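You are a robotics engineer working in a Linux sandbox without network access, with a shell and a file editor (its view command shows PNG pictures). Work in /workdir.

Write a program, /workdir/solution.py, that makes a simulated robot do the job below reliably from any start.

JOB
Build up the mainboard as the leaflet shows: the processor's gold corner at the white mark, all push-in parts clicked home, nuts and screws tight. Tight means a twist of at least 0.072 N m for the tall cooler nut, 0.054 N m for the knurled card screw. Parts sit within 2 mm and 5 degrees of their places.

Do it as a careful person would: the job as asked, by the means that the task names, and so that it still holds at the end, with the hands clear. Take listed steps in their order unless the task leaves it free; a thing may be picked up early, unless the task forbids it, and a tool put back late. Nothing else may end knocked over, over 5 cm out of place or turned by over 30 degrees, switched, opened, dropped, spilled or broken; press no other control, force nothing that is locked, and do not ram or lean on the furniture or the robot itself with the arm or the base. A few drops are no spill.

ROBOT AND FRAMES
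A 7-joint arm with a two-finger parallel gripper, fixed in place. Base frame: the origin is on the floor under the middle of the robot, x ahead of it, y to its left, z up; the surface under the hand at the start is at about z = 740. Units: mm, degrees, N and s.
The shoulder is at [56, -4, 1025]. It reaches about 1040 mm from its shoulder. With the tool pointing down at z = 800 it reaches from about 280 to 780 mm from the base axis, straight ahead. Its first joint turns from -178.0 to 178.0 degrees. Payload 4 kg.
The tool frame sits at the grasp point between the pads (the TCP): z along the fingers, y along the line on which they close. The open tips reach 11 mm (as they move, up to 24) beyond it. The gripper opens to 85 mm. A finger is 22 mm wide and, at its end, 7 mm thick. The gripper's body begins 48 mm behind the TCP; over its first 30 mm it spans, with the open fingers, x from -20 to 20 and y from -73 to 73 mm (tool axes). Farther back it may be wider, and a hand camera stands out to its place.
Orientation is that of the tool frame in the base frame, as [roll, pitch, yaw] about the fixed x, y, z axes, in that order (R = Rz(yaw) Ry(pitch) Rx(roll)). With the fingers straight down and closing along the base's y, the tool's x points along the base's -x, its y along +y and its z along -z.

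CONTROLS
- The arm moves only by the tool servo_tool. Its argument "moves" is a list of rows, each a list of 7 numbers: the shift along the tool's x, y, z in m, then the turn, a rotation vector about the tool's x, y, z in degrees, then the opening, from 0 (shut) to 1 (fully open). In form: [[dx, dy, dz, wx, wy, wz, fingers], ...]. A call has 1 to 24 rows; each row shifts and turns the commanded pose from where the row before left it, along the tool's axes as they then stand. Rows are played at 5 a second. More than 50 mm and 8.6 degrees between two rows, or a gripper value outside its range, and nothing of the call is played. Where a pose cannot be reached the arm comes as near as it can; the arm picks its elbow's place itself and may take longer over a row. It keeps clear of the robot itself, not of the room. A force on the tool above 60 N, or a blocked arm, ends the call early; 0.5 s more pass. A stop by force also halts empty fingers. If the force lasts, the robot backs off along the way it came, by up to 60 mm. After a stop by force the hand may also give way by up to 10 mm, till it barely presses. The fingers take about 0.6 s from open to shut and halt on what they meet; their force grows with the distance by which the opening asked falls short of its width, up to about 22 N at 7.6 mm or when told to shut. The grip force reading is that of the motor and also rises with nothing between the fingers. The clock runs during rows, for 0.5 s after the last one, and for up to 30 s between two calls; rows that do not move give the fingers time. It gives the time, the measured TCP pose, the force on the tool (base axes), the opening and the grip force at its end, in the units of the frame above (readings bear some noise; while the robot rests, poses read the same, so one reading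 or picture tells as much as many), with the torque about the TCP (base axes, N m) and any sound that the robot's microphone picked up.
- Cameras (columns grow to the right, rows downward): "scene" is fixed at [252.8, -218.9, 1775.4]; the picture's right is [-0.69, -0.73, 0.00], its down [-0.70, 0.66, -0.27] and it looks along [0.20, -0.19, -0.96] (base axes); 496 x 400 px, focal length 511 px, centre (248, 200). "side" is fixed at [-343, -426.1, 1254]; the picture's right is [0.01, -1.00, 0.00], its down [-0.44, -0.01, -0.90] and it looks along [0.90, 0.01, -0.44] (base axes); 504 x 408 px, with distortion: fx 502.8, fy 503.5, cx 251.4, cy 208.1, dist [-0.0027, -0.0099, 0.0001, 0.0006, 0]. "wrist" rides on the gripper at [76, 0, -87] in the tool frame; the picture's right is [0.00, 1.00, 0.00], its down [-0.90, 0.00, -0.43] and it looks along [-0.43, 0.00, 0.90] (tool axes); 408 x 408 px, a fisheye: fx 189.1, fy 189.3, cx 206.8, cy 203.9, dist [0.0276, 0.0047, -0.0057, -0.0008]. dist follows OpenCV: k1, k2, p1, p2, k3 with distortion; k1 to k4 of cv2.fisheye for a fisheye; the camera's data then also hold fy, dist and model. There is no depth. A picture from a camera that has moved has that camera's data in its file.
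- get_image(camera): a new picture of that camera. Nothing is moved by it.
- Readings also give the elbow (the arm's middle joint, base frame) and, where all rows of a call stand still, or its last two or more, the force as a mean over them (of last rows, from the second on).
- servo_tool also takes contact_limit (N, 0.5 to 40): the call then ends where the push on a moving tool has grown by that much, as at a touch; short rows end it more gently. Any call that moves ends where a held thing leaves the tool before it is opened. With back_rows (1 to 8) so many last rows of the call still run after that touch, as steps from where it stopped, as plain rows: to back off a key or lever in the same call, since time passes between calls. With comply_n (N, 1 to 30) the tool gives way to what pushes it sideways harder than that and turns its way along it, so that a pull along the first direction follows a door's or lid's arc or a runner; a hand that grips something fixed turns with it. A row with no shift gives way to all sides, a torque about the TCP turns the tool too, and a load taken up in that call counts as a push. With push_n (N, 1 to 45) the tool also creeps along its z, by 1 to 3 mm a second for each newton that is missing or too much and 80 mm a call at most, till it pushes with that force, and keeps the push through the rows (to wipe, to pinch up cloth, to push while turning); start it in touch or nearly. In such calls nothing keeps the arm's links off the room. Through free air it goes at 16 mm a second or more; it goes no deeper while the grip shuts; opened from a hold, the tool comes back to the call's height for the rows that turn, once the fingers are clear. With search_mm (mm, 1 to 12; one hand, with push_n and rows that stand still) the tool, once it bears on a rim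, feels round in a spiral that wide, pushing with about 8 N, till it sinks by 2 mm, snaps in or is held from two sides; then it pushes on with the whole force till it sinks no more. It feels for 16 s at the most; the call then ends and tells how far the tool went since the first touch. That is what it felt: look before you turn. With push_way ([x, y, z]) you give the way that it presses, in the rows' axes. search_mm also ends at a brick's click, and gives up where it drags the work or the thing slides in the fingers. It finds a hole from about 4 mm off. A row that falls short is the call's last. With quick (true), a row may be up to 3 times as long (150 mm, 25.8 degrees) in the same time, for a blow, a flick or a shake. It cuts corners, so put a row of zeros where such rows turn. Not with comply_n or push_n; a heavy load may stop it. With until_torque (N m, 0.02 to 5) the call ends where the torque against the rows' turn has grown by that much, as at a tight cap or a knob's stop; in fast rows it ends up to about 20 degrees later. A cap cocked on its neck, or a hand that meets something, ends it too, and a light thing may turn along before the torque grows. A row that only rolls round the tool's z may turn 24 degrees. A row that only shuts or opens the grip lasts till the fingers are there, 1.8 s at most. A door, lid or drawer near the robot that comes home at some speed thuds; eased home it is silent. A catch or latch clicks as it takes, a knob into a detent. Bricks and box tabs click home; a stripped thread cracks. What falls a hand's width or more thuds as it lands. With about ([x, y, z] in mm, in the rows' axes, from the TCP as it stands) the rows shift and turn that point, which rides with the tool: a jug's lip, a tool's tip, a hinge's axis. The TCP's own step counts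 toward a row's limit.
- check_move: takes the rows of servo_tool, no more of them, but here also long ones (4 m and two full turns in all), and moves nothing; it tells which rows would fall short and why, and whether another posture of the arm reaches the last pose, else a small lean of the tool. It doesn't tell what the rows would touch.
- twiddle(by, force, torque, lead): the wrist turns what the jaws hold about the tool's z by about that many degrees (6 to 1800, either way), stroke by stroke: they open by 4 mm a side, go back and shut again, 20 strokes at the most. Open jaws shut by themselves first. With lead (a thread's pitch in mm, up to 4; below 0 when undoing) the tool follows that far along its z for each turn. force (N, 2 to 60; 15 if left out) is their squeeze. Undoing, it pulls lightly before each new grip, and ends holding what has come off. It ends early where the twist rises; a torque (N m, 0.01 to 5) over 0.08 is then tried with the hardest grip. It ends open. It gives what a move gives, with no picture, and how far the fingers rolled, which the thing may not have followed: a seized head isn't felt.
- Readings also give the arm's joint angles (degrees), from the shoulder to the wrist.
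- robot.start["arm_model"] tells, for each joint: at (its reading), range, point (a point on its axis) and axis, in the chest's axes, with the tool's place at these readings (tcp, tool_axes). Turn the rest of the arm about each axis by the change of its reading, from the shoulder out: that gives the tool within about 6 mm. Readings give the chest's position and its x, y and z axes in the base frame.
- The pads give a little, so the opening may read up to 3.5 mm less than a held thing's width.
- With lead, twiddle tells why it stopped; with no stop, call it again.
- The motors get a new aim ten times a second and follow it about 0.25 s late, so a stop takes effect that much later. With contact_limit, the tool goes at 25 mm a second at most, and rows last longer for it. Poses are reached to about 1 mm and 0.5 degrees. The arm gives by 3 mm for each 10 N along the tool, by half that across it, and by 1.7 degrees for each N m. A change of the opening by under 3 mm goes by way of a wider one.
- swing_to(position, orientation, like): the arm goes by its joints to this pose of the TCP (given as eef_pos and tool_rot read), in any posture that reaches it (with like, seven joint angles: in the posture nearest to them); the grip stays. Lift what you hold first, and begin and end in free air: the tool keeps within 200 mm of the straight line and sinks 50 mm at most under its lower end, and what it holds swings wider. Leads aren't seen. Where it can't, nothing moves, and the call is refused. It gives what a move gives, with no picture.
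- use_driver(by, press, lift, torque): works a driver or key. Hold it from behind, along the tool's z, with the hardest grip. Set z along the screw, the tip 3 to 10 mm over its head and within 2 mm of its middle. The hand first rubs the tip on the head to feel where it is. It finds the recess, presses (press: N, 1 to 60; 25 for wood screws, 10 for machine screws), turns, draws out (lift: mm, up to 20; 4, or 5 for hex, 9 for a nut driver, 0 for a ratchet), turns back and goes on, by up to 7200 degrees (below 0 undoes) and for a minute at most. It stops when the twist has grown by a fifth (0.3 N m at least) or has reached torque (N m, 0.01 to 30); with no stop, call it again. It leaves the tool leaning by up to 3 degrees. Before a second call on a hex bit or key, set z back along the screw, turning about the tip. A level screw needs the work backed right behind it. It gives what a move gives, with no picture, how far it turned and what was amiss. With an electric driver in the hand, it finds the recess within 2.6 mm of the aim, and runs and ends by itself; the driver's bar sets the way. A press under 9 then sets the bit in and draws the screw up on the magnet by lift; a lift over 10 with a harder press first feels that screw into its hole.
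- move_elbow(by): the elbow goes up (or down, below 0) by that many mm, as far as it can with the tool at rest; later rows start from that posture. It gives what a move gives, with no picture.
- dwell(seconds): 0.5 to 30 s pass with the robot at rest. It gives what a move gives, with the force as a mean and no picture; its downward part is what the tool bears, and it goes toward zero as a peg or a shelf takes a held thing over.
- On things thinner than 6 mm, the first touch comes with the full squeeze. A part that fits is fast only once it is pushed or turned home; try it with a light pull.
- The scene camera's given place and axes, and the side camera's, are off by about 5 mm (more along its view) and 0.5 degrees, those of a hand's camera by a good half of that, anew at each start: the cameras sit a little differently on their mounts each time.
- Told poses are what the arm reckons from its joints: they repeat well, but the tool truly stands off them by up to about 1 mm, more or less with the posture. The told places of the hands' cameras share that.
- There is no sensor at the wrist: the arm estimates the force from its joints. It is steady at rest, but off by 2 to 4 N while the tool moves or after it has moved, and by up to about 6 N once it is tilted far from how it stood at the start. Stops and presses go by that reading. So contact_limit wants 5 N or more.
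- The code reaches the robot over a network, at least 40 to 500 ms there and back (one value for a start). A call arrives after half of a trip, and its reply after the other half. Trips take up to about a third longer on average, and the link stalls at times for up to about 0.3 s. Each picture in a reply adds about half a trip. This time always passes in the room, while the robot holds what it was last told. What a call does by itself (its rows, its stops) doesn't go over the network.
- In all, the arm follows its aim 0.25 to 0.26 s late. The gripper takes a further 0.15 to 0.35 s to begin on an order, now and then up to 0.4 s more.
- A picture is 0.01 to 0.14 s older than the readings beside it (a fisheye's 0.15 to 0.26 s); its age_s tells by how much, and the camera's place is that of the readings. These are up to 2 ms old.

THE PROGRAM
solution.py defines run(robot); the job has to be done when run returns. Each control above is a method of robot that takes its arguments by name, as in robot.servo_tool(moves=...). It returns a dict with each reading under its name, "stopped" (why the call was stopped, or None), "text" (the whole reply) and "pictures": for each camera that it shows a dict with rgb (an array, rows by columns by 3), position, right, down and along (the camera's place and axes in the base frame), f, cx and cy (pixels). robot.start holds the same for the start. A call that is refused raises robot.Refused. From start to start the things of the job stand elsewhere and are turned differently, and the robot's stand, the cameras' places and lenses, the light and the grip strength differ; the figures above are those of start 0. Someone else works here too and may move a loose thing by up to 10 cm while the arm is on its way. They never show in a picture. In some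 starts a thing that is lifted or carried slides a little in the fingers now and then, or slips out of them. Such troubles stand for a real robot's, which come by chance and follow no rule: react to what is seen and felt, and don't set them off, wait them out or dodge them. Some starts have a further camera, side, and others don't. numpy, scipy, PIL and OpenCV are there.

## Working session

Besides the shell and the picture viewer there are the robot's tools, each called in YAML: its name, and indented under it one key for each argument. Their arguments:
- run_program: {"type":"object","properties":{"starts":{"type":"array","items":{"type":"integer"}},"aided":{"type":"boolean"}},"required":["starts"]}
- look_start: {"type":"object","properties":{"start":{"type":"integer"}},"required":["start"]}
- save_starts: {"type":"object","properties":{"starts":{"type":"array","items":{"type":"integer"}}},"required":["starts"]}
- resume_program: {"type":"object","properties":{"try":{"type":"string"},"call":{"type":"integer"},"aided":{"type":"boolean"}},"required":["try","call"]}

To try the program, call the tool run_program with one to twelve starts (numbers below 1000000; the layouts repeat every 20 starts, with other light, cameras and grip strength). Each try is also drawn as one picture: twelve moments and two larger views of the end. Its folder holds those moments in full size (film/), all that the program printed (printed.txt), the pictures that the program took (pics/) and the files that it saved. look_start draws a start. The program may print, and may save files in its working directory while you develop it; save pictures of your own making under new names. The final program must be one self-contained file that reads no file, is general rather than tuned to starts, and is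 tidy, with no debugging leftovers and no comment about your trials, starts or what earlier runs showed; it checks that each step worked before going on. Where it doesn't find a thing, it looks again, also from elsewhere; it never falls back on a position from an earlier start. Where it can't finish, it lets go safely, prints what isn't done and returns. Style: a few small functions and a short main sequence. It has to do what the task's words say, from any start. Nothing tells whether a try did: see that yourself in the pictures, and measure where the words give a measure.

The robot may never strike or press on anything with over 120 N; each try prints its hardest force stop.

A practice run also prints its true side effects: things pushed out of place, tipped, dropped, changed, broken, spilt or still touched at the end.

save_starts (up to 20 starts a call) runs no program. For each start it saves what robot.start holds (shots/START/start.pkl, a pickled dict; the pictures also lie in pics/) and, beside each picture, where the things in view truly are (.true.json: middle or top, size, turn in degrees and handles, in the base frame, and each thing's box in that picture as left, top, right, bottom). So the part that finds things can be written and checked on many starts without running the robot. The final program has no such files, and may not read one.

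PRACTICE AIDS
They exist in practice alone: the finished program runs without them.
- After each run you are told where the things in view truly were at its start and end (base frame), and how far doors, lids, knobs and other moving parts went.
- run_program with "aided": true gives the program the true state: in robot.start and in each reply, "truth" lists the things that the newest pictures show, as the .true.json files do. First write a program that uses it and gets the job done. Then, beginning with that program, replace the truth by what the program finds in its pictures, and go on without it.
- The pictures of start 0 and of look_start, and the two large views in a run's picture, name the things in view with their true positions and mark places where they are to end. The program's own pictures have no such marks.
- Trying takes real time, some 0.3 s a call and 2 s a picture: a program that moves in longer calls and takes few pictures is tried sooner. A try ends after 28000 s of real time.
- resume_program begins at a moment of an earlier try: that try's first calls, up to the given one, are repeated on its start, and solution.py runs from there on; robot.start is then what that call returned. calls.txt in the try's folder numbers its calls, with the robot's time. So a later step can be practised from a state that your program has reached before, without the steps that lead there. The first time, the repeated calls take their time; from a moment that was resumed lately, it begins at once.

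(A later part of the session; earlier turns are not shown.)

```bash
cd /workdir; cat src/a_geometry.py src/b_shapes.py src/b_with_kinds.py
```

```text
"""Builds up the mainboard in the leaflet's order.

Every thing is described by a few boxes and rods. These shapes are found in the hand camera's pictures by colour,
fitted to the edges there, and used again to choose grasps that touch nothing else. Lengths are in mm, angles in
degrees, and a pose is a 4 x 4 matrix in the base frame.
"""
import itertools
import re
from dataclasses import dataclass, field
from functools import lru_cache

import cv2
import numpy as np
from scipy.optimize import linear_sum_assignment
from scipy.spatial.transform import Rotation

X, Y, Z = np.eye(3)
inv, norm = np.linalg.inv, np.linalg.norm
rng = np.random.default_rng(1)


class Trouble(Exception):
    """A step did not work out."""


# ---------------------------------------------------------------- geometry

def pose(at=(0, 0, 0), turn=(0, 0, 0)):
    """A pose from a place and a rotation vector."""
    result = np.eye(4)
    result[:3, :3] = cv2.Rodrigues(np.radians(np.asarray(turn, float)))[0]
    result[:3, 3] = at
    return result


def spin(axis, angle):
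    return pose(turn=np.asarray(axis) * angle)


def turn_of(frame):
    return Rotation.from_matrix(frame[:3, :3]).as_rotvec(degrees=True)


def yaw_of(frame):
    return np.degrees(np.arctan2(frame[1, 0], frame[0, 0]))


def carry(frame, points):
    return np.asarray(points) @ frame[:3, :3].T + frame[:3, 3]


def nudged(frame, shift, turn):
    """The pose shifted, and turned about its own origin, in base axes."""
    result = pose(turn=turn) @ frame
    result[:3, 3] = frame[:3, 3] + shift
    return result


def between(start, end, count):
    """Poses along the straight way from one to the other."""
    turn = turn_of(end @ inv(start))
    return [nudged(start, (end - start)[:3, 3] * share, turn * share) for share in np.linspace(0, 1, count)]


def unit(vectors):
    return vectors / (norm(vectors, axis=-1, keepdims=True) + 1e-12)


def box(paint, x0, x1, y0, y1, z0, z1):
    return paint, False, (min(x0, x1), min(y0, y1), z0), (max(x0, x1), max(y0, y1), z1)


def slab(paint, x, y, length, width, z0, z1):
    return box(paint, x - length / 2, x + length / 2, y - width / 2, y + width / 2, z0, z1)


def rod(paint, x, y, diameter, z0, z1):
    return paint, True, *slab(paint, x, y, diameter, diameter, z0, z1)[2:]


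class Shape:
    """Boxes and upright rods, each with its paint."""

    def __init__(self, *solids, step=1.5):
        paints, rods, low, high = zip(*solids)
        self.paint = np.array([list(PAINTS).index(name) for name in paints])
        self.rod, self.low, self.high, self.step = np.array(rods), np.array(low, float), np.array(high, float), step
        self.middle, self.half = (self.low + self.high) / 2, (self.high - self.low) / 2
        self.centre = (self.low.min(0) + self.high.max(0)) / 2
        self.radius = norm(self.high.max(0) - self.centre)
        angles = np.linspace(0, 2 * np.pi, 12, endpoint=False)
        ring = [(np.cos(a), np.sin(a), z) for a in angles for z in (-1, 1)]
        cube = list(itertools.product((-1, 1), repeat=3))
        self.corners = [m + h * (ring if r else cube) for m, h, r in zip(self.middle, self.half, self.rod)]
        self.hull = np.vstack(self.corners)
        self.marks = self.centre + self.radius / 2 * np.vstack([Z, -Z] if self.rod.all() else [X, Y, Z, -Z])

    def depth(self, points):
        """How deep each point lies in each solid; below zero it is outside."""
        offset = points[:, None] - self.middle
        gap = self.half - abs(offset)
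        radial = self.half[:, 0] - np.hypot(offset[..., 0], offset[..., 1])
        return np.minimum(gap[..., 2], np.where(self.rod, radial, gap[..., :2].min(-1)))

    def cast(self, eye, rays):
        """For each ray from the eye, the distance to the first solid and that solid's number."""
        rays = np.where(abs(rays) < 1e-7, 1e-7, rays).astype(np.float32)
        near, far = [], []
        for k in range(3):
            a, b = (np.outer(1 / rays[:, k], (side[:, k] - eye[k]).astype(np.float32)) for side in (self.low, self.high))
            near.append(np.minimum(a, b))
            far.append(np.maximum(a, b))
        enter, leave = np.maximum(near[0], near[1]), np.minimum(far[0], far[1])
        if self.rod.any():
            offset, flat = self.middle[self.rod, :2] - eye[:2], (rays[:, :2] ** 2).sum(1)[:, None]
            along = rays[:, :2] @ offset.T / flat
            chord = along ** 2 - ((offset ** 2).sum(1) - self.half[self.rod, 0] ** 2) / flat
            chord = np.sign(chord) * np.sqrt(abs(chord))
            enter[:, self.rod], leave[:, self.rod] = along - chord, along + chord
        enter, leave = np.maximum(enter, near[2]), np.minimum(leave, far[2])
        enter[(enter > leave) | (enter < 0)] = np.inf
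        return enter.min(1), enter.argmin(1)

    def spaced(self, half):
        count = max(1, round(2 * half / self.step))
        return ((np.arange(count) + 0.5) / count * 2 - 1) * half

    @lru_cache
    def rims(self):
        """Rows of point, tangent and solid's number along all edges that are not buried."""
        rows = []
        for n, (middle, half) in enumerate(zip(self.middle, self.half)):
            if self.rod[n]:
                for a, z in itertools.product(self.spaced(np.pi * half[0]) / half[0], (-1, 1)):
                    rows.append([*(middle + half * (np.cos(a), np.sin(a), z)), -np.sin(a), np.cos(a), 0, n])
                continue
            for k, a, b in itertools.product(range(3), (-1, 1), (-1, 1)):
                corner, tangent = middle + half * np.roll((0, a, b), k), np.eye(3)[k]
                rows += [[*(corner + s * tangent), *tangent, n] for s in self.spaced(half[k]) if half[k] > 0.7]
        rows = np.array(rows)
        return rows[self.depth(rows[:, :3]).max(1) < 0.01]

    def edges(self, eye):
        """The rims, and the rods' outlines as seen from the eye."""
        rows = [self.rims()]
        for n in np.flatnonzero(self.rod & (self.half[:, 2] > 0.7)):
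            offset, radius = eye - self.middle[n], self.half[n, 0]
            opening = np.arccos(min(1, radius / (norm(offset[:2]) + 1e-9)))
            for a in np.arctan2(offset[1], offset[0]) + np.array([-opening, opening]):
                rows.append([[*(self.middle[n] + (radius * np.cos(a), radius * np.sin(a), z)), *Z, n]
                             for z in self.spaced(self.half[n, 2])])
        return np.vstack(rows)

    @lru_cache
    def skin(self):
        """Points spread evenly over the open surface, their normals, their paints and the surface's area."""
        faces = self.half.prod(1, keepdims=True) / self.half * 8
        face = rng.choice(faces.size, 3000, p=faces.ravel() / faces.sum())
        solid, axis = face // 3, np.eye(3)[face % 3]
        normal = axis * rng.choice((-1, 1), (len(face), 1))
        spot = rng.uniform(-1, 1, normal.shape) * (1 - axis) + normal
        mantle = self.rod[solid] & (axis[:, 2] == 0)
        spot[mantle, :2] = normal[mantle, :2] = unit(spot[mantle, :2])
        points = self.middle[solid] + spot * self.half[solid]
        bare = self.depth(points + 0.02 * normal).max(1) < 0
        bare &= ~self.rod[solid] | (norm(spot[:, :2], axis=1) < 1.001)
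        return points[bare], normal[bare], self.paint[solid][bare], faces.sum() * bare.mean()


@dataclass(eq=False)
class Thing:
    """A shape somewhere; its pose is None while its place is not known.

    The state of a part is 'home' (untouched on the tray or rack), 'loose', 'lost' (it may have fallen) or 'seated'."""
    name: str
    shape: Shape
    pose: np.ndarray = None
    kind: object = None
    state: str = ''

    def centre(self):
        return carry(self.pose, self.shape.centre)

    def at(self, frame):
        return Thing(self.name, self.shape, frame, self.kind)


class Obstacles:
    """The solids of some things, rods taken for boxes."""

    def __init__(self, things):
        self.middle = np.vstack([carry(thing.pose, thing.shape.middle) for thing in things])
        self.half = np.vstack([thing.shape.half for thing in things])
        self.owner = np.repeat(things, [len(thing.shape.half) for thing in things])
        self.axes = np.vstack([np.tile(thing.pose[:3, :3].T, (len(thing.shape.half), 1, 1)) for thing in things])

    def gaps(self, thing, way=np.zeros(3), enough=25.0):
        """How far a thing stays from each solid while it moves along `way`; below zero they overlap."""
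        turn, sweep, half = self.axes @ thing.pose[:3, :3], self.axes @ way / 2, thing.shape.half
        offset = self.axes @ (carry(thing.pose, thing.shape.middle) + way / 2 - self.middle[:, None]).transpose(0, 2, 1)
        apart = (abs(offset) - (self.half + abs(sweep))[..., None] - abs(turn) @ half.T).max(1)
        n, m = np.nonzero(apart < enough)
        sides = np.concatenate([turn.transpose(0, 2, 1), sweep[:, None]], 1)[n]
        crossed = [np.cross(sides, axis) for axis in np.eye(3)] + [np.cross(sides[:, :3], sides[:, 3:])]
        axes = unit(np.concatenate([sides, *crossed], 1))
        spans = abs(axes) @ self.half[n, :, None] + abs(axes @ turn[n]) @ half[m, :, None] + abs(axes @ sweep[n, :, None])
        beyond = np.where(norm(axes, axis=2) > 0.99, (abs(axes @ offset[n, :, m, None]) - spans)[..., 0], -np.inf)
        apart[n, m] = np.maximum(apart[n, m], beyond.max(1))
        return np.minimum(apart.min(1), enough)

    def room(self, thing, way=np.zeros(3), enough=25.0):
        return self.gaps(thing, way, enough).min()


def cast(things, eye, rays):
    """For each ray the distance to what it meets first, and that solid's paint (-1 for nothing)."""
    distance, paint = np.full(len(rays), np.inf), np.full(len(rays), -1)
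    for thing in things:
        offset = thing.centre() - eye
        near = np.flatnonzero(offset @ offset - np.maximum(rays @ offset, 0) ** 2 < thing.shape.radius ** 2)
        if len(near):
            reach, solid = thing.shape.cast(carry(inv(thing.pose), eye), rays[near] @ thing.pose[:3, :3])
            first = reach < distance[near]
            distance[near[first]], paint[near[first]] = reach[first], thing.shape.paint[solid[first]]
    return distance, paint


# ---------------------------------------------------------------- what the things look like

# Each paint under white light: in shadow, as it mostly looks, at its brightest, and its scatter.
PAINTS = {
    'any': ((0, 0, 0), (110, 105, 95), (330, 330, 330), 30),
    'print': ((0, 0, 0), (110, 108, 108), (300, 300, 300), 6),
    'wood': ((90, 71, 50), (140, 113, 81), (190, 156, 114), 4),
    'white': ((60, 58, 52), (180, 180, 177), (270, 270, 270), 4),
    'metal': ((55, 55, 53), (170, 172, 178), (290, 290, 295), 5),
    'chrome': ((25, 28, 22), (85, 72, 55), (170, 170, 175), 11),
    'fins': ((35, 28, 22), (96, 95, 95), (200, 208, 220), 5),
    'black': ((0, 0, 0), (37, 36, 36), (85, 85, 88), 4),
    'gloss': ((8, 5, 2), (48, 42, 37), (100, 97, 95), 6),
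    'board': ((8, 16, 11), (53, 80, 63), (85, 120, 97), 5),
    'green': ((18, 40, 24), (49, 98, 66), (82, 140, 102), 5),
    'blue': ((4, 12, 35), (42, 62, 112), (95, 125, 195), 7),
    'red': ((60, 10, 8), (140, 51, 50), (190, 90, 88), 6),
    'gold': ((80, 60, 15), (172, 137, 55), (245, 250, 185), 11),
    'brass': ((45, 22, 0), (98, 71, 24), (200, 168, 95), 7),
    'cream': ((45, 43, 32), (118, 114, 96), (195, 195, 180), 6),
}
PCB = 10.6
SOCKET, STUDS, SCREW_HOLES = (52, 28), ((-4, 28), (108, 28)), ((-115.5, 138), (-54.7, 138))


def corners(paint, x, y, length, width, arms, wall, z0, z1):
    """Four angle pieces round a seat."""
    solids = []
    for a, b in itertools.product((-1, 1), repeat=2):
        u, v = x + a * length / 2, y + b * width / 2
        solids += [box(paint, u, u + a * wall, v + b * wall, v - b * arms[1], z0, z1),
                   box(paint, u, u - a * arms[0], v, v + b * wall, z0, z1)]
    return solids


def slot(paint, x, y, length, width, gap, z0, z1):
    """Two walls with a gap that runs along the longer side."""
    if length > width:
        return [box(paint, x - length / 2, x + length / 2, y + s * gap / 2, y + s * width / 2, z0, z1) for s in (-1, 1)]
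    return [box(paint, x + s * gap / 2, x + s * length / 2, y - width / 2, y + width / 2, z0, z1) for s in (-1, 1)]


FLOOR = Shape(slab('print', 0, 0, 6000, 6000, -10, 0), step=1000)
LEAFLET = Shape(box('print', -210, 210, 0, 2, 0, 300), box('print', -214, 214, 2, 130, -4, 300), step=6)
BOARD = Shape(
    slab('board', 0, 0, 244, 244, 9, PCB), slab('print', 0, 0, 234, 234, 3, 9),
    box('metal', -137.2, 137.2, -133.5, 149.2, 0, 3),
    box('print', -133, -126, 131, 145, 3, 77), box('print', -41, -34, 131, 145, 3, 77),
    box('metal', -133, -34, 129.5, 147, 77, 83.5), *[rod('black', x, y, 4, 83.5, 83.6) for x, y in SCREW_HOLES],
    box('print', -5.5, 8, 104, 123.5, PCB, 37), box('blue', 14.5, 44, 104, 123.5, PCB, 22.5),
    box('print', 51, 65, 104, 123.5, PCB, 24.5), box('print', 70.5, 92.5, 104, 123.5, PCB, 38.5),
    box('print', 100, 114, 104, 123.5, PCB, 44),
    slab('black', -108.6, 67.5, 7.5, 26, PCB, 21.6), slab('black', -47.8, 37.5, 7.5, 90, PCB, 21.6),
    slab('white', -88.4, 37.4, 8.5, 85, PCB, 21.6), slab('white', -68.1, 37.4, 8.5, 85, PCB, 21.6),
    slab('black', -92, -21, 16, 14, PCB, 12), slab('black', -76, -62, 26.5, 26.5, PCB, 12.6),
    *corners('white', -76, -62, 35.6, 35.6, (7, 7), 2.6, PCB, 17),
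    slab('black', *SOCKET, 38, 38, PCB, 15), slab('gold', *SOCKET, 32.5, 32.5, 15, 15.2),
    *corners('black', *SOCKET, 38.2, 38.2, (8, 8), 3, PCB, 18),
    box('print', 19.5, 36, -5, 11.5, PCB, PCB + 0.05),
    slab('black', 52, 80, 68, 12, PCB, 12.6), *corners('white', 52, 80, 70.6, 14.6, (11, 7.3), 2.6, PCB, 16),
    *[rod('gold', x, y, 9.4, PCB, 22) for x, y in STUDS], *[rod('metal', x, y, 4, 22, 34) for x, y in STUDS],
    *[slab('black', 45, y, 140, 7.4, PCB, 17) for y in (-32, -52, -72)],
    *[slab('blue', 45, y, 128, 7.4, PCB, 18.5) for y in (-42, -62, -82)],
    *[slab('white', x, y, 6, 7.4, PCB, 25) for y in (-42, -62, -82) for x in (-22, 112)],
    rod('black', -98, -104, 15, PCB, 15), rod('metal', -98, -104, 6, 15, 15.2),
    slab('black', -109.5, -104, 2.5, 16, PCB, 18), slab('black', -86.5, -104, 2.5, 16, PCB, 18),
    rod('white', -48, -104, 17.7, PCB, 17.5), slab('cream', 66, -111, 52, 9, PCB, 25),
    slab('red', -8, -112, 14, 5, PCB, 18), slab('red', 12, -112, 14, 5, PCB, 18),
    *[rod('any', x, y, 6, PCB, 17.7) for x, y in [(16 + 13 * n, 64) for n in range(7)] + [
        (-14, 70), (-14, 58), (-20, -8), (-30, -20), (112, -6), (-114, -34), (-114, -46)]],
    step=3)
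TRAY = Shape(slab('white', 0, 0, 160, 135, 0, 13.5), slab('white', 45, 37.5, 26, 26, 13.5, 21), rod('white', -35, 45, 12, 13.5, 21),
             *[rod('black', x, 3.5, 4, 13.5, 13.6) for x in (-55, -10)],
             *[rod('black', x, -40.5, 10.5, 13.5, 13.6) for x in (-55, -10)], step=3)
RACK = Shape(slab('white', 0, 0, 160, 96, 0, 8),
             *[slab('white', x, y, 29, 10, 8, 15) for x in (-55, 55) for y in (-32, 0, 32)], step=3)
POSTS = ((-20, 59.7), (-20, -13), (30, 59.7), (30, -73))
STAND = Shape(slab('white', 0, 0, 104, 184, 0, 8), *[slab('white', x, y, 12.2, 8, 8, 20) for x, y in POSTS],
              *[slab('white', x + s * 3.6, y, 5, 8, 20, 31.5) for x, y in POSTS for s in (-1, 1)], step=2)

PROCESSOR = Shape(slab('green', 0, 0, 37.5, 37.5, 0, 1.6), slab('metal', 0, 0, 30, 30, 1.6, 4.8),
                  slab('gold', -11.7, -11.7, 5.5, 5.5, 4.8, 4.9))
CELL = Shape(rod('metal', 0, 0, 20, 0, 3.2), step=1)
BEEPER = Shape(rod('gloss', 0, 0, 12, 0, 14.5), rod('metal', 0, 0, 2.5, 14.5, 14.7), step=1)
REGULATOR_SINK = Shape(slab('blue', 0, 0, 70, 14, 0, 22))
CHIPSET_SINK = Shape(slab('brass', 0, 0, 35, 35, 0, 16.5))
MEMORY = Shape(slab('green', 0, 0, 133, 1.4, 3, 30), slab('gold', 0, 0, 133, 1.4, 0, 3),
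               *[slab('black', x, 0, 11, 3.6, 11, 24) for x in np.linspace(-54.6, 54.6, 8)],
               box('white', 22, 58, -2, -1.8, 13, 23))
PROCESSOR_SINK = Shape(slab('fins', 0, 0, 76, 52, 0, 30), slab('metal', 0, 0, 132, 15.4, 3, 4.8),
                       *[rod('black', x, 0, 5, 4.8, 4.9) for x in (-56, 56)],
                       *corners('black', 0, 0, 50.8, 50.8, (9, 9), 2.1, 30, 34))
NUT = Shape(rod('metal', 0, 0, 15.7, 37.8, 37.9), rod('chrome', 0, 0, 15.7, 26, 37.8), rod('chrome', 0, 0, 10, 0, 26), step=1)
FAN = Shape(slab('black', 0, 0, 49.4, 49.4, 0, 14), rod('white', 0, 0, 15.2, 14, 14.1),
            *[rod('metal', x, y, 6, 14, 15) for x in (-20, 20) for y in (-20, 20)])
SCREW = Shape(rod('gloss', 0, 0, 12.8, 10, 22), rod('gloss', 0, 0, 8.3, 7, 10), rod('gloss', 0, 0, 3.3, 0, 7), step=1)
BRACKET = (box('chrome', 0, 1, -3, 15, 9.5, 73.5), box('metal', 1, 19.3, -3, 15, 72.5, 73.5),
           rod('wood', 11, 6, 5.8, 73.5, 73.55))
NETWORK_CARD = Shape(box('green', -87.5, 0, -0.8, 0.8, 10, 64.5), box('gold', -69, -49, -0.8, 0.8, 0, 5.2),
                     box('green', -69, -49, -0.8, 0.8, 5.2, 10), *BRACKET, box('metal', -20, 0, 0.8, 13, 29.3, 45.4),
                     box('black', -44, -34, 0.8, 6.5, 28, 47.5), box('black', -66, -50, 0.8, 2, 28, 44.7), step=2)
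GRAPHICS_CARD = Shape(box('red', -147.5, 0, -0.8, 0.8, 10, 64.5), box('gold', -131.5, -46.5, -0.8, 0.8, 0, 5.2),
                      box('red', -131.5, -46.5, -0.8, 0.8, 5.2, 10), *BRACKET,
                      box('black', -147.3, -81.7, 0.8, 12, 14, 63), box('blue', -14, 0, 0.8, 11.5, 24.7, 54), step=2)


PADS = Shape(*[box('black', -10.8, 10.8, s * 42.6, s * 49.7, -26.4, 10.8) for s in (-1, 1)], step=1)


def tip(width):
    """How far the finger tips reach beyond the TCP at an opening."""
    return np.sqrt(57.5 ** 2 - (width / 2 - 5.7) ** 2) - 33


@lru_cache
def hand(width):
    """The gripper at an opening, with its camera and the wrist."""
    end, half = tip(width), width / 2
    solids = [box('black', -38, 38, -42, 42, -138, -78), box('black', -20, 20, -42, 42, -78, -64),
              box('black', 55, 100, -22, 22, -135, -88),
              box('white', -48, 100, -48, 48, -185, -135), box('white', -52, 52, -52, 52, -350, -185)]
    for s in (-1, 1):
        solids += [box('black', -11, 11, s * half, s * (half + 7.5), end - 37.5, end),
                   box('black', -8, 8, s * (half + 7.5), s * (half + 14), end - 38, end - 9),
                   box('black', -14, 14, s * (half + 1), s * (half + 32), end - 58, end - 38),
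                   box('black', -20, 20, s * (half / 2 + 2), s * (half + 14), -64, end - 52),
                   box('black', -14, 14, s * half, s * (63 + half / 4), -96, end - 58)]
    return Shape(*solids)


# ---------------------------------------------------------------- how the things are held, and where they go

@dataclass(eq=False)
class Grasp:
    """The tool's pose in the part's frame, the width between the pads, and how much less it is liked than the best."""
    tool: np.ndarray
    width: float
    cost: float


def pinches(top, width, bites, yaws=(0,), tilts=(0, 12, 24, 36, 48), side=(0, 0, 0), cost=0, shifts=(0,), centring=1):
    """Grasps whose pads reach `bites` deep past the point `top` or beside it, from above or from a side."""
    grasps = []
    for yaw, tilt, camera, bite, shift in itertools.product(yaws, {*tilts, *np.negative(tilts)}, (0, 180), bites, shifts):
        angle = np.radians(tilt)
        tips = pose((centring * 11 * np.cos(angle) * np.clip(tilt / 45, -1, 1), 0, bite - 11 * abs(np.sin(angle))), tilt * Y)
        tool = pose(top, side) @ spin(Z, yaw) @ pose(shift * X, 180 * Y) @ tips @ pose(-tip(width) * Z, camera * Z)
        grasps.append(Grasp(tool, width, cost + abs(tilt) / 20 + bites.index(bite) * 0.7 + abs(shift) / 12))
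    return grasps


def across(x, y0, y1, z0, z1, bites, cost=0, shifts=(0,), rolls=(0,)):
    """Grasps of a lying card by two edges or by something on it, from either face and also aslant."""
    grasps = []
    for (y, side), roll in itertools.product(((y1, -90), (y0, 90)), {*rolls, *np.negative(rolls)}):
        span, rise = (z1 - z0) * np.cos(np.radians(roll)), (z1 - z0) * abs(np.sin(np.radians(roll)))
        top = carry(pose((x, y, (z0 + z1) / 2), (side + roll) * X), -rise / 2 * Z)
        grasps += pinches(top, span, bites, (0,), (0, 20, 40, 60), (side + roll) * X, cost + abs(roll) / 3, shifts)
    return grasps


def lying(z, width):
    """Grasps of a lying rod that move it as it lies."""
    return pinches((0, width / 2, z), width, (width - 1.5, width - 3.5), (90,), (0, 15, 30), ON_FACE, 1)


def any_side(shape):
    """Grasps of a block whichever side is up; those over an edge serve to tip it onto the next side."""
    grasps = []
    for turn in CUBE_TURNS:
        frame, (length, width, height) = pose(shape.middle[0]) @ turn, abs(turn[:3, :3].T @ shape.half[0]) * 2
        bite = min(min(length, height) * 1.41 - 12.5, 14)
        if width < 78 and bite > 0:
            grasps.append(Grasp(frame @ pose((length / 2, 0, height / 2), 225 * Y) @ pose((bite - tip(width)) * Z), width, 4))
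        if width < 78 and turn[2, 2] < 0.5:
            grasps += [Grasp(frame @ grasp.tool, width, grasp.cost + 3)
                       for grasp in pinches((0, 0, height / 2), width, (np.clip(height - 4, 3, 12),), tilts=(0, 20))]
    return grasps


@dataclass
class Kind:
    """What is known about one kind of thing.

    seats: its places on the board, as x, y, z, yaw. repeat: the turn after which it looks the same. depth: how far it
    goes into its seat. stances: how it may lie, the usual way first. homes: its places on the tray or rack.
    click: the push that latches it. middle: the x at which a finger presses on it. twist: the torque that makes it tight."""
    name: str
    shape: Shape
    grasps: list = ()
    seats: list = ()
    repeat: float = 360
    depth: float = 0
    stances: tuple = ((0, 0, 0),)
    homes: tuple = ('', ())
    click: float = 0
    middle: float = 0
    twist: float = 0


CUBE_TURNS = [pose(turn=turn) for turn in Rotation.create_group('O').as_rotvec(degrees=True)]
ROUND, QUARTERS = tuple(np.arange(0, 180, 22.5)), (0, 90)
UPRIGHT, ON_BACK, ON_FACE, ON_HEAD, ON_END = (0, 0, 0), (90, 0, 0), (-90, 0, 0), (180, 0, 0), (0, -90, 0)
SLANTS, STEEP = (0, 12, 24), (0, 15, 30, 45, 60)
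BRACKET_GRASPS = across(6, -3, 15, 9.5, 73.5, (14, 8), 4) + pinches((10, 6, 73.5), 18, (6,), cost=8)
FURNITURE = [Kind('tray', TRAY), Kind('stand', STAND), Kind('rack', RACK, repeat=180)]
PARTS = [
    Kind('processor', PROCESSOR,
         pinches((0, 0, 4.8), 30, (2.8,), QUARTERS, (0,)) + pinches((0, 0, 1.6), 37.5, (1.3,), QUARTERS, (0,), cost=3),
         [(*SOCKET, 16.2, 0)], 360, 2, homes=('tray', [(45, 37.5, 21)])),
    Kind('beeper', BEEPER,
         pinches((0, 0, 14.5), 12, (7, 5), ROUND) + pinches((0, 0, 14.5), 12, (14,), (90,), (45,), centring=-0.28) + lying(7, 12),
         [(-48, -104, 12.6, 0)], 22.5, 5, (UPRIGHT, ON_BACK), click=10),
    Kind('coin cell', CELL, pinches((0, 0, 3.2), 20, (3.8, 2.7), ROUND, (0,)),
         [(-98, -104, 15.2, 0)], 22.5, 3, homes=('tray', [(-35, 45, 21)]), click=10),
    Kind('regulator sink', REGULATOR_SINK, pinches((0, 0, 22), 14, (13, 9), shifts=(0, -18, 18)) + any_side(REGULATOR_SINK),
         [(52, 80, 12.8, 0)], 180, 3.5, click=12),
    Kind('chipset sink', CHIPSET_SINK,
         pinches((0, 0, 16.5), 35, (11, 7), QUARTERS, (0, 12, 24, 36, 48, 60), shifts=(0, -12, 12)) + any_side(CHIPSET_SINK),
         [(-76, -62, 13.2, 0)], 180, 4, (UPRIGHT, ON_BACK, ON_END), click=12),
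    Kind('memory card', MEMORY, pinches((0, 0, 30), 3.6, (14, 11), shifts=(0, -31, 31)) + across(0, -0.7, 0.7, 0, 30, (2.2,), 3),
         [(45, y, 12, 0) for y in (-42, -62, -82)], 360, 13, (ON_BACK, ON_FACE, UPRIGHT),
         ('rack', [(0, y, 8) for y in (-32, 0, 32)]), click=24),
    Kind('processor sink', PROCESSOR_SINK, pinches((0, 0, 30), 52, (18, 12)) + any_side(PROCESSOR_SINK),
         [(*SOCKET, 21.2, 0)], 180, 10, (UPRIGHT, ON_BACK, ON_FACE)),
    Kind('nut', NUT,
         pinches((0, 0, 37.9), 15.7, (8.5, 6), ROUND) + pinches((0, 0, 37.9), 15.7, (18,), (90,), (45,), centring=-0.1) + lying(31, 15.7)
         + pinches((0, 0, 0), 10, (10,), ROUND, (0, 45), ON_HEAD, 1),
         [(x, y, 26, 0) for x, y in STUDS], 22.5, 8, (UPRIGHT, ON_BACK), ('tray', [(x, -40.5, 4) for x in (-55, -10)]), twist=0.072),
    Kind('fan', FAN, pinches((0, 0, 14), 49.4, (9, 6), QUARTERS) + any_side(FAN),
         [(*SOCKET, 51.2, 0)], 90, 4, (UPRIGHT, ON_BACK, ON_FACE, ON_END, (0, 90, 0)), click=12),
    Kind('network card', NETWORK_CARD,
         pinches((-55, 0, 64.5), 1.6, (12, 8), tilts=STEEP, shifts=(0, -20, 15, 30)) + BRACKET_GRASPS
         + pinches((-87.5, 0, 45), 1.6, (12,), side=ON_END, cost=4) + across(-34, -0.8, 0.8, 10, 64.5, (6, 2.8), 0, (0, 20, -48), SLANTS)
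         + across(-59, -0.8, 0.8, 0, 64.5, (6, 3), 1, rolls=SLANTS) + across(-13, 0.8, 13, 29.3, 45.4, (10,), 1),
         [(-108.6, 126.5, 11.5, 90)], 360, 10, ((90, -2.3, 0), (-88.6, -16, 0), UPRIGHT), click=24, middle=-59),
    Kind('graphics card', GRAPHICS_CARD,
         pinches((-68, 0, 64.5), 1.6, (12, 8), tilts=STEEP, shifts=(0, 23, 43)) + BRACKET_GRASPS
         + pinches((-95, 5.6, 63), 12.8, (14, 8), tilts=STEEP, cost=0.5, shifts=(0, -20, -40))
         + across(-75, -0.8, 0.8, 0, 64.5, (6, 3), 0, (0, 18, -22, -45), SLANTS)
         + across(-33, -0.8, 0.8, 10, 64.5, (6, 3), 3, (0, 18, -110), SLANTS) + across(-95, 0.8, 12, 14, 63, (9,), 0, (0, -20, -40)),
         [(-47.8, 126.5, 11.5, 90)], 360, 10, ((90, -1.3, 0), (-90, -1.8, 0), UPRIGHT), click=24, middle=-89),
    Kind('screw', SCREW,
         pinches((0, 0, 22), 12.8, (10, 7), ROUND) + pinches((0, 0, 22), 12.8, (17.5,), (90,), (45,), centring=-0.24) + lying(16, 12.8)
         + pinches((0, 0, 22), 12.8, (10,), ROUND, (3,), cost=2)
         + pinches((0, 0, 10), 12.8, (11,), ROUND, (45,), ON_HEAD, centring=0.3) + pinches((0, 0, 10), 12.8, (9,), ROUND, (0,), ON_HEAD),
         [(x, y, 78, 0) for x, y in SCREW_HOLES], 22.5, 7, (UPRIGHT, ON_BACK, ON_HEAD),
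         ('tray', [(x, 3.5, 6.5) for x in (-55, -10)]), twist=0.054)]
PART = {kind.name: kind for kind in PARTS}
```

```bash
cd /workdir; cat src/c_vision.py src/d_arm.py
```

```text
# ---------------------------------------------------------------- pictures

@lru_cache
def paint_odds():
    """For each colour code and paint, the log odds that this paint shows that colour, against just anything."""
    colours, table = np.indices((64, 64, 64), np.float32).reshape(3, -1).T * 4 + 2, []
    for dark, usual, bright, scatter in PAINTS.values():
        offset, density = colours - np.float32(usual), 0
        for way in np.float32([dark, bright]) - np.float32(usual):
            along = np.maximum(offset @ way / (way @ way), 0)
            aside = ((offset - along[:, None] * way) ** 2).sum(1) / scatter ** 2
            density = np.maximum(density, 1 / (1 + 1.5 * along ** 2) ** 3 / (1 + aside / 4) ** 3 * (along > 0))
        table.append((density + 1e-12) / density.sum())
    table[0] = (2 * table[0] + table[1] + np.mean(table, axis=0)) / 4
    table[1] = np.max(table[3:], axis=0)
    return np.log(0.1 + 0.9 * np.array(table).T / table[0][:, None]).astype(np.float32)


def colour_code(colours):
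    return (colours.clip(0, 255).astype(np.int32) // 4) @ np.int32([4096, 64, 1])


def sample(image, pixels):
    pixels = pixels.astype(np.float32)
    return cv2.remap(image, pixels[..., 0], pixels[..., 1], cv2.INTER_CUBIC, borderMode=cv2.BORDER_REPLICATE)


class Lens:
    """The hand camera's fisheye lens, and the part of its picture that the gripper's body leaves free."""

    def __init__(self, picture):
        self.dist, self.size = picture['dist'], picture['rgb'].shape[1]
        self.focal, self.middle = np.float32([picture['f'], picture['fy']]), np.float32([picture['cx'], picture['cy']])
        pixels = np.indices(picture['rgb'].shape[:2])[::-1].reshape(2, -1).T
        self.free = self.shows(pixels)
        flat = (pixels[self.free] - self.middle) / self.focal
        angle = norm(flat, axis=1) / self.bend(norm(flat, axis=1) / self.bend(norm(flat, axis=1)))
        self.rays = np.c_[unit(flat) * np.sin(angle)[:, None], np.cos(angle)]

    def bend(self, angle):
        k, square = self.dist, np.minimum(angle * angle, 1.7)
        return 1 + square * (k[0] + square * (k[1] + square * (k[2] + square * k[3])))

    def pixels(self, local):
        across = np.sqrt(local[..., 0] ** 2 + local[..., 1] ** 2) + 1e-6
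        angle = np.arctan2(across, local[..., 2])
        return local[..., :2] * (angle * self.bend(angle) / across)[..., None] * self.focal + self.middle

    def shows(self, pixels):
        inside = ((pixels > 3) & (pixels < (self.size - 4, 0.76 * self.size))).all(-1)
        return inside & (norm(pixels - self.middle, axis=-1) < 0.5 * self.size)

    def index(self, pixels):
        pixels = (pixels + 0.5).astype(np.int32).clip(0, self.size - 1)
        return pixels[..., 1] * self.size + pixels[..., 0]


class View:
    """A picture of the hand camera, with the camera's pose and the hand as it then stood."""

    def __init__(self, picture, hand, lens, mount, gain):
        self.rgb, self.hand, self.lens, self.told = picture['rgb'], hand, lens, pose(picture['position'])
        left, _, right = np.linalg.svd(np.array([picture['right'], picture['down'], picture['along']]).T)
        self.told[:3, :3] = left @ right
        self.correct(mount, gain)

    def correct(self, mount, gain):
        """Applies what is known about the camera's true place and about the light."""
        self.pose = self.told @ mount
        self.eye, self.layers, self.image = self.pose[:3, 3], {}, self.rgb * np.float32(gain)
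        self.image[self.rgb.min(2) > 235] = 240
        self.code = colour_code(self.image).ravel()

    def project(self, points):
        return self.lens.pixels((points - self.eye) @ self.pose[:3, :3])

    def layer(self, thing):
        """The pixels that a thing covers, with their distances and paints."""
        key = thing.shape, thing.pose.tobytes()
        if key not in self.layers:
            distance, paint = cast([thing], self.eye, self.lens.rays @ self.pose[:3, :3].T)
            met = paint >= 0
            self.layers[key] = np.flatnonzero(self.lens.free)[met], np.float32(distance[met]), np.int8(paint[met])
        return self.layers[key]

    def render(self, things):
        """For each pixel the distance and the paint that these things would give."""
        depth, paint = self.lens.free * np.float32(1e4), np.zeros(len(self.code), int)
        depth[self.layer(self.hand)[0]] = 0
        for thing in things:
            where, distance, paints = self.layer(thing)
            first = distance < depth[where]
            depth[where[first]], paint[where[first]] = distance[first], paints[first]
        return depth, paint

    def evidence(self, paints, things):
        """For each pixel the distance to these things, and how much better each paint would account for its colour.

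        Blurred rims count neither way."""
        depth, paint = self.render(things)
        square, near = paint.reshape(self.rgb.shape[:2]).astype(np.uint8), np.ones((3, 3), np.uint8)
        rim = (cv2.dilate(square, near) != cv2.erode(square, near)).ravel()
        odds = paint_odds()[self.code[:, None], paints] - paint_odds()[self.code, paint][:, None]
        odds[rim] = np.minimum(odds[rim], 0) + 0.2 * np.maximum(odds[rim], 0)
        beside = cv2.dilate(odds.reshape(*square.shape, -1), near).reshape(odds.shape)
        return depth, np.maximum(odds, np.clip(beside - 2, -1.5, 0))


def white_balance(views, things):
    """The gains that give the table its usual colour."""
    wood = np.vstack([view.rgb.reshape(-1, 3)[view.render(things)[1] == list(PAINTS).index('wood')] for view in views])
    return PAINTS['wood'][1] / np.median(wood, axis=0)


# ---------------------------------------------------------------- finding shapes by colour

class Finder:
    """Rates poses of a shape by how much better the views are explained with it than without."""

    def __init__(self, shape, views, others):
        self.shape, self.paints = shape, np.unique(shape.paint)
        self.views = [(view, *view.evidence(self.paints, others)) for view in views]

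    def rate(self, poses, count=600):
        """For each pose the gain in log odds times the area that shows it, and the area that it covers."""
        points, normals, paints, area = self.shape.skin()
        points, normals, paints = np.float32(points[:count]), np.float32(normals[:count]), self.paints.searchsorted(paints[:count])
        gain, cover, sight = np.zeros(len(poses)), np.zeros(len(poses)), np.full(len(poses), 400.0 ** -2)
        for view, depth, odds in self.views:
            local = np.float32(inv(view.pose) @ poses)
            centres = local[:, :3, :3] @ self.shape.centre + local[:, :3, 3]
            near = view.lens.shows(view.lens.pixels(centres)) | (norm(centres, axis=1) < 3 * self.shape.radius)
            turns, shifts = local[near, :3, :3], local[near, None, :3, 3]
            spots = points @ turns.transpose(0, 2, 1) + shifts
            facing = -(shifts @ turns)[:, 0] @ normals.T - (points * normals).sum(1)
            distance, where = np.sqrt(np.einsum('ijk,ijk->ij', spots, spots)), view.lens.index(view.lens.pixels(spots))
            weight = np.maximum(facing, 0) / distance ** 3 * (distance < depth[where] + 4) * area / len(points)
            gain[near] += (weight * odds[where, paints]).sum(1)
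            cover[near] += weight.sum(1)
            sight[near] += (depth[where] > 0).mean(1) / (centres[near] ** 2).sum(1)
        return gain / sight, cover / sight

    def guesses(self, spots, stances, rise=0, count=4000):
        """Poses in any of the stances and any yaw, mostly at spots where the shape's first paint is unexplained."""
        votes, seen = np.zeros(len(spots)), np.zeros(len(spots))
        for view, depth, odds in self.views:
            where = view.lens.index(view.project(spots))
            shown = norm(spots - view.eye, axis=1) < depth[where] + 10
            votes += shown * odds[where, self.paints.searchsorted(self.shape.paint[0])]
            seen += shown
        chance = np.maximum(votes / (seen + 0.5), 0) ** 3 + 1e-6
        poses = np.array(stances)[rng.integers(len(stances), size=count)]
        poses[:, :3, :3] = Rotation.from_euler('z', rng.uniform(0, 2 * np.pi, (count, 1))).as_matrix() @ poses[:, :3, :3]
        anchors = self.shape.middle[0] + self.shape.half[0] * rng.uniform(-0.8, 0.8, (count, 3))
        places = spots[rng.choice(len(spots), count, p=chance / chance.sum())] - np.einsum('nij,nj->ni', poses[:, :3, :3], anchors)
        poses[:, :2, 3] = places[:, :2]
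        poses[:, 2, 3] += (places - poses[:, :3, 3])[:, 2].clip(0, rise)
        return poses

    def distinct(self, poses, gains, count, apart):
        """The best poses, leaving out those whose marks lie close to a better one's."""
        marks = (poses[:, :3, :3] @ apart.T + poses[:, :3, 3:]).reshape(len(poses), -1)
        left, kept = np.argsort(-gains), []
        while len(left) and len(kept) < count:
            kept.append(left[0])
            left = left[abs(marks[left] - marks[left[0]]).max(1) > 3 + self.shape.radius / 6]
        return poses[kept]

    def climb(self, poses, freedom, rounds=10, keep=4):
        """Keeps the best of many poses and improves each by ever smaller random moves; the best come first."""
        shape = self.shape
        poses = self.distinct(poses, self.rate(poses, 100)[0], 48, shape.marks)
        for n, scale in enumerate(np.geomspace(1, 0.1, rounds)):
            moves = rng.normal(size=(len(poses), 24, 6)) * freedom * scale * (rng.random((len(poses), 24, 6)) < 0.6)
            moves[:, 0] = 0
            tried, centres = np.repeat(poses[:, None], 24, 1), (poses[:, :3, :3] @ shape.centre + poses[:, :3, 3])[:, None]
            turns = Rotation.from_rotvec(moves[..., 3:].reshape(-1, 3), degrees=True).as_matrix().reshape(-1, 24, 3, 3)
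            tried[..., :3, :3] = turns @ tried[..., :3, :3]
            tried[..., :3, 3] = centres + moves[..., :3] - tried[..., :3, :3] @ shape.centre
            gains = self.rate(tried.reshape(-1, 4, 4), 150 + 60 * n)[0].reshape(-1, 24)
            best = tried[np.arange(len(poses)), gains.argmax(1)]
            poses = self.distinct(best, gains.max(1), max(keep, int(0.7 * len(poses))), shape.marks)
        return poses[:keep]


# ---------------------------------------------------------------- fitting shapes to edges

@dataclass
class Edges:
    """Points on a thing's edges in one view, with the edges that the picture shows across each of them."""
    points: np.ndarray
    solid: np.ndarray
    slope: np.ndarray
    offsets: np.ndarray
    strength: np.ndarray

    def match(self, moved, blur):
        """What is left to the likeliest edge after a move in pixels, and how much that counts."""
        left = self.offsets - moved[:, None]
        weight = self.strength / (1 + (left / blur) ** 2) ** 2
        best = np.arange(len(left)), weight.argmax(1)
        return left[best], weight[best]

    def slopes(self, about):
        """Pixels across the edge for each mm of shift and each degree of turn about a point."""
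        return np.c_[self.slope, np.radians(np.cross(self.points - about, self.slope))]


def find_edges(view, thing, others, reach):
    """Searches the picture across the thing's visible edges, up to `reach` pixels either way."""
    rows = thing.shape.edges(carry(inv(thing.pose), view.eye))
    points, solid = carry(thing.pose, rows[:, :3]), rows[:, 6].astype(int)
    rays, scene = unit(points - view.eye), [thing, *others]
    sideways, distance = np.cross(rays, rows[:, 3:6] @ thing.pose[:3, :3].T), norm(points - view.eye, axis=1)
    seen = view.lens.shows(view.project(points)) & (norm(sideways, axis=1) > 0.25)
    seen[seen] = cast(scene, view.eye, rays[seen])[0] > distance[seen] - 0.4
    points, solid, rays, sideways, distance = (a[seen] for a in (points, solid, rays, unit(sideways), distance))
    (near, before), (far, after) = (cast(scene, view.eye, unit(rays + s * sideways / view.lens.focal[0])) for s in (-0.8, 0.8))
    seen = (before != after) | (abs(np.minimum(near, 1e4) - np.minimum(far, 1e4)) > 0.04 * distance)
    points, solid, rays, sideways, paints = (a[seen] for a in (points, solid, rays, sideways, np.c_[before, after].clip(0)))
    pixels = view.project(points)
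    motion = np.stack([view.project(points + 0.01 * axis) - pixels for axis in np.eye(3)], 2) / 0.01
    along = unit(np.einsum('nij,nj->ni', motion, np.cross(sideways, rays)))
    across = along[:, ::-1] * (1, -1)
    across *= np.sign(np.einsum('ni,nij,nj->n', across, motion, sideways))[:, None]
    steps = np.arange(-reach - 1.5, reach + 1.6, 0.5)
    lines = pixels[:, None] + steps[:, None] * across[:, None]
    colours = np.zeros((*lines.shape[:2], 3), np.float32)
    if len(lines):
        colours = sum(sample(view.image, lines + s * along[:, None]) for s in (-1, 0, 1)) / 3
    rise = norm(colours[:, 3:-1] - colours[:, 1:-3], axis=2)
    left, top, right = rise[:, :-2], rise[:, 1:-1], rise[:, 2:]
    offsets = steps[3:-3] + 0.25 * (left - right) / np.minimum(left - 2 * top + right, -1e-6)
    fits = [0.3 + 0.7 / (1 + 0.6 * np.exp(-paint_odds()[colour_code(side), paint[:, None]]))
            for side, paint in zip((colours[:, :-6], colours[:, 6:]), paints.T)]
    strength = ((top >= left) & (top > right)) * top ** 2 / (top ** 2 + 10 ** 2) * fits[0] * fits[1]
    return Edges(points, solid, np.einsum('ni,nij->nj', across, motion), offsets, strength)


def solve(edges, slopes, stiffness, drift, reach):
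    """The change of some unknowns that best brings the edges onto those of the picture, against a spring."""
    change, every = np.zeros(len(drift)), np.vstack(slopes)
    for blur in np.geomspace(max(reach * 0.7, 0.7), 0.7, 10):
        left, weight = (np.concatenate(a) for a in zip(*(e.match(s @ change, blur) for e, s in zip(edges, slopes))))
        weighted = every.T * weight / blur ** 2
        change += np.linalg.solve(weighted @ every + stiffness, weighted @ left - stiffness @ (drift + change))
    return change, weight


def fit(thing, views, others, slack, reaches=(5, 2.5, 1.5), axes=np.eye(3)):
    """Moves the thing onto its edges in the views and tells how well they agree, from 0 to 1.

    `slack` is how far it is expected to be off: along and about the given axes."""
    both = np.kron(np.eye(2), axes)
    stiffness, drift = both @ np.diag(1 / np.square(slack)) @ both.T, np.zeros(6)
    for reach in reaches:
        edges, centre = [find_edges(view, thing, [*others, view.hand], reach) for view in views], thing.centre()
        if sum(len(e.points) for e in edges) < 10:
            return 0.0
        change, weight = solve(edges, [e.slopes(centre) for e in edges], stiffness, drift, reach)
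        thing.pose = pose(centre + change[:3], change[3:]) @ pose(-centre) @ thing.pose
        drift += change
    return weight.mean()


# ---------------------------------------------------------------- the arm

UPPER_ARM, FOREARM, WRIST = 420.8, 314.3, 309.5
OPEN, EMPTY, CAMERA = 85, 0.7, np.array([76, 0, -87])


def pointing_down(yaw):
    """The tool straight down, with the camera on the side that `yaw` points to."""
    return spin(Z, yaw + 180) @ spin(Y, 180)


class Arm:
    """Keeps the pose that the arm was last told and what it last read."""

    def __init__(self, robot):
        self.robot, self.opening, self.latched = robot, OPEN, False
        self.shoulder = np.add(robot.start['chest position'], robot.start['arm_model']['point'][0] * (X + Y))
        self.read(robot.start)
        self.aim = self.tcp

    def read(self, reply):
        self.reply, self.width, self.force = reply, reply['grip_width'], np.array(reply['ft_force'])
        self.tcp = pose(reply['eef_pos'])
        self.tcp[:3, :3] = Rotation.from_euler('xyz', reply['tool_rot'], degrees=True).as_matrix()
        for sound in re.findall('snap|pop', ' '.join(re.findall('heard:.*', reply['text']))):
            self.latched = sound == 'snap'
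        if 'left the tool' in str(reply.get('stopped')):
            raise Trouble('the part slipped out of the hand')

    def posture(self, tool):
        """The joint angles for a tool pose with the elbow up, and how awkward they are: infinite out of reach."""
        wrist = tool[:3, 3] - WRIST * tool[:3, 2] - self.shoulder
        reach = norm(wrist)
        if not 290 < reach < UPPER_ARM + FOREARM - 4 or wrist[2] < 0 and norm(wrist[:2]) < 300:
            return None, np.inf
        elbow = np.arccos((reach ** 2 - UPPER_ARM ** 2 - FOREARM ** 2) / (2 * UPPER_ARM * FOREARM))
        lean = np.arccos(wrist[2] / reach) - np.arcsin(FOREARM * np.sin(elbow) / reach)
        swing, lean, elbow = np.degrees([np.arctan2(wrist[1], wrist[0]), lean, elbow])
        rest = (spin(Z, swing) @ spin(Y, lean + elbow))[:3, :3].T @ tool[:3, :3] * (-1, -1, 1)
        roll, bend, twist = np.degrees([np.arctan2(rest[1, 2], rest[0, 2]), np.arccos(rest[2, 2].clip(-1, 1)),
                                        np.arctan2(rest[2, 1], -rest[2, 0])])
        if abs(roll) > 125:
            roll, bend, twist = roll - 180 * np.sign(roll), -bend, twist - 180 * np.sign(twist)
        if abs(bend) > 110 or abs(twist) > 160:
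            return None, np.inf
        strain = max(abs(twist) - 100, 0) / 30 + max(25 - abs(bend), 0) / 10 + max(abs(bend) - 95, 0) / 10 + max(reach - 715, 0) / 14
        return np.array([swing, lean, 0, elbow, -roll, bend, -twist]), strain

    def eased(self, tool, limit):
        """The pose, leant outward by up to `limit` degrees where the arm is at full stretch, and how awkward it is."""
        if norm(tool[:3, 3] - WRIST * tool[:3, 2] - self.shoulder) < 718:
            return tool, self.posture(tool)[1]
        axis = unit(np.cross(tool[:3, 3] - self.shoulder, Z))
        leant = [nudged(tool, 0, axis * angle) for angle in range(limit + 1)]
        costs = [self.posture(option)[1] + angle for angle, option in enumerate(leant)]
        return leant[np.argmin(costs)], min(costs)

    def tool_at(self, angles):
        tool = pose(self.shoulder)
        for roll, bend, length in zip(angles[0:6:2] * (1, -1, -1), angles[1:6:2], (UPPER_ARM, FOREARM, WRIST)):
            tool = tool @ spin(Z, roll) @ spin(Y, bend) @ pose(length * Z)
        return tool @ spin(Z, 180 - angles[6])

    def play(self, rows, **options):
        for first in range(0, len(rows), 24):
            self.read(self.robot.servo_tool(moves=rows[first:first + 24], **options))
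            if self.reply['stopped']:
                break

    def glide(self, *targets, step=45, **options):
        """Straight moves through the targets; tells whether the last was reached."""
        rows = []
        for target in targets:
            shift, turn = target[:3, 3] - self.aim[:3, 3], turn_of(inv(self.aim) @ target)
            count = int(max(norm(shift) / step, norm(turn) / 8)) + 1
            for n in range(count):
                axes = (self.aim @ pose(turn=turn * n / count))[:3, :3]
                rows.append([*map(float, shift @ axes / count / 1000), *map(float, turn / count), float(self.opening / OPEN)])
            self.aim = target
        self.play(rows, **options)
        arrived = not self.reply['stopped'] and norm((self.tcp - self.aim)[:3, 3]) < 6
        if not arrived:
            self.aim = self.tcp
        return arrived

    def swing(self, target):
        """A move by the joints, which also sets the elbow up again."""
        angles = Rotation.from_matrix(target[:3, :3]).as_euler('xyz', degrees=True)
        self.read(self.robot.swing_to(position=target[:3, 3].tolist(), orientation=angles.tolist(),
                                      like=self.posture(target)[0].tolist()))
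        self.aim = target

    def grip(self, opening):
        self.opening = min(max(opening, 0), OPEN)
        self.play([[0, 0, 0, 0, 0, 0, float(self.opening / OPEN)]] * 3)

    def settle(self):
        self.read(self.robot.dwell(seconds=0.5))
        self.aim = self.tcp

    def correct(self):
        """Takes out what the arm still lacks of its aim."""
        target = self.aim
        self.settle()
        if norm((self.tcp - target)[:3, 3]) > 0.5:
            self.glide(target)

    def push(self, force, **options):
        down = (-Z @ self.tcp[:3, :3]).tolist()
        self.play([[0, 0, 0, 0, 0, 0, float(self.opening / OPEN)]] * 6, push_n=force, push_way=down, **options)
        self.aim = self.tcp

    def ease(self, idle):
        """Gives way till the force is back at what it read in free air."""
        self.settle()
        axes = self.tcp[:3, :3]
        if norm(self.force - idle) > 3:
            self.glide(pose(axes @ ((self.force - idle) @ axes * (0.15, 0.15, 0.3))) @ self.aim)

    def hand(self):
        return Thing('hand', hand(round(self.width)), self.tcp)

    def within_reach(self, tool):
        """The pose itself, or else one leant outward or shifted toward or away from the robot that the arm reaches with ease."""
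        outward = unit((tool[:3, 3] - WRIST * tool[:3, 2] - self.shoulder) * (X + Y))
        best, least = tool, 60 * self.posture(tool)[1]
        for shift, lean in itertools.product(sorted(range(-400, 200, 10), key=abs), (0, 2, 4, 7)):
            if abs(shift) + lean < least:
                option = nudged(tool, outward * shift, np.cross(outward, Z) * lean)
                cost = 60 * self.posture(option)[1] + abs(shift) + lean
                if cost < least:
                    best, least = option, cost
        return best
```

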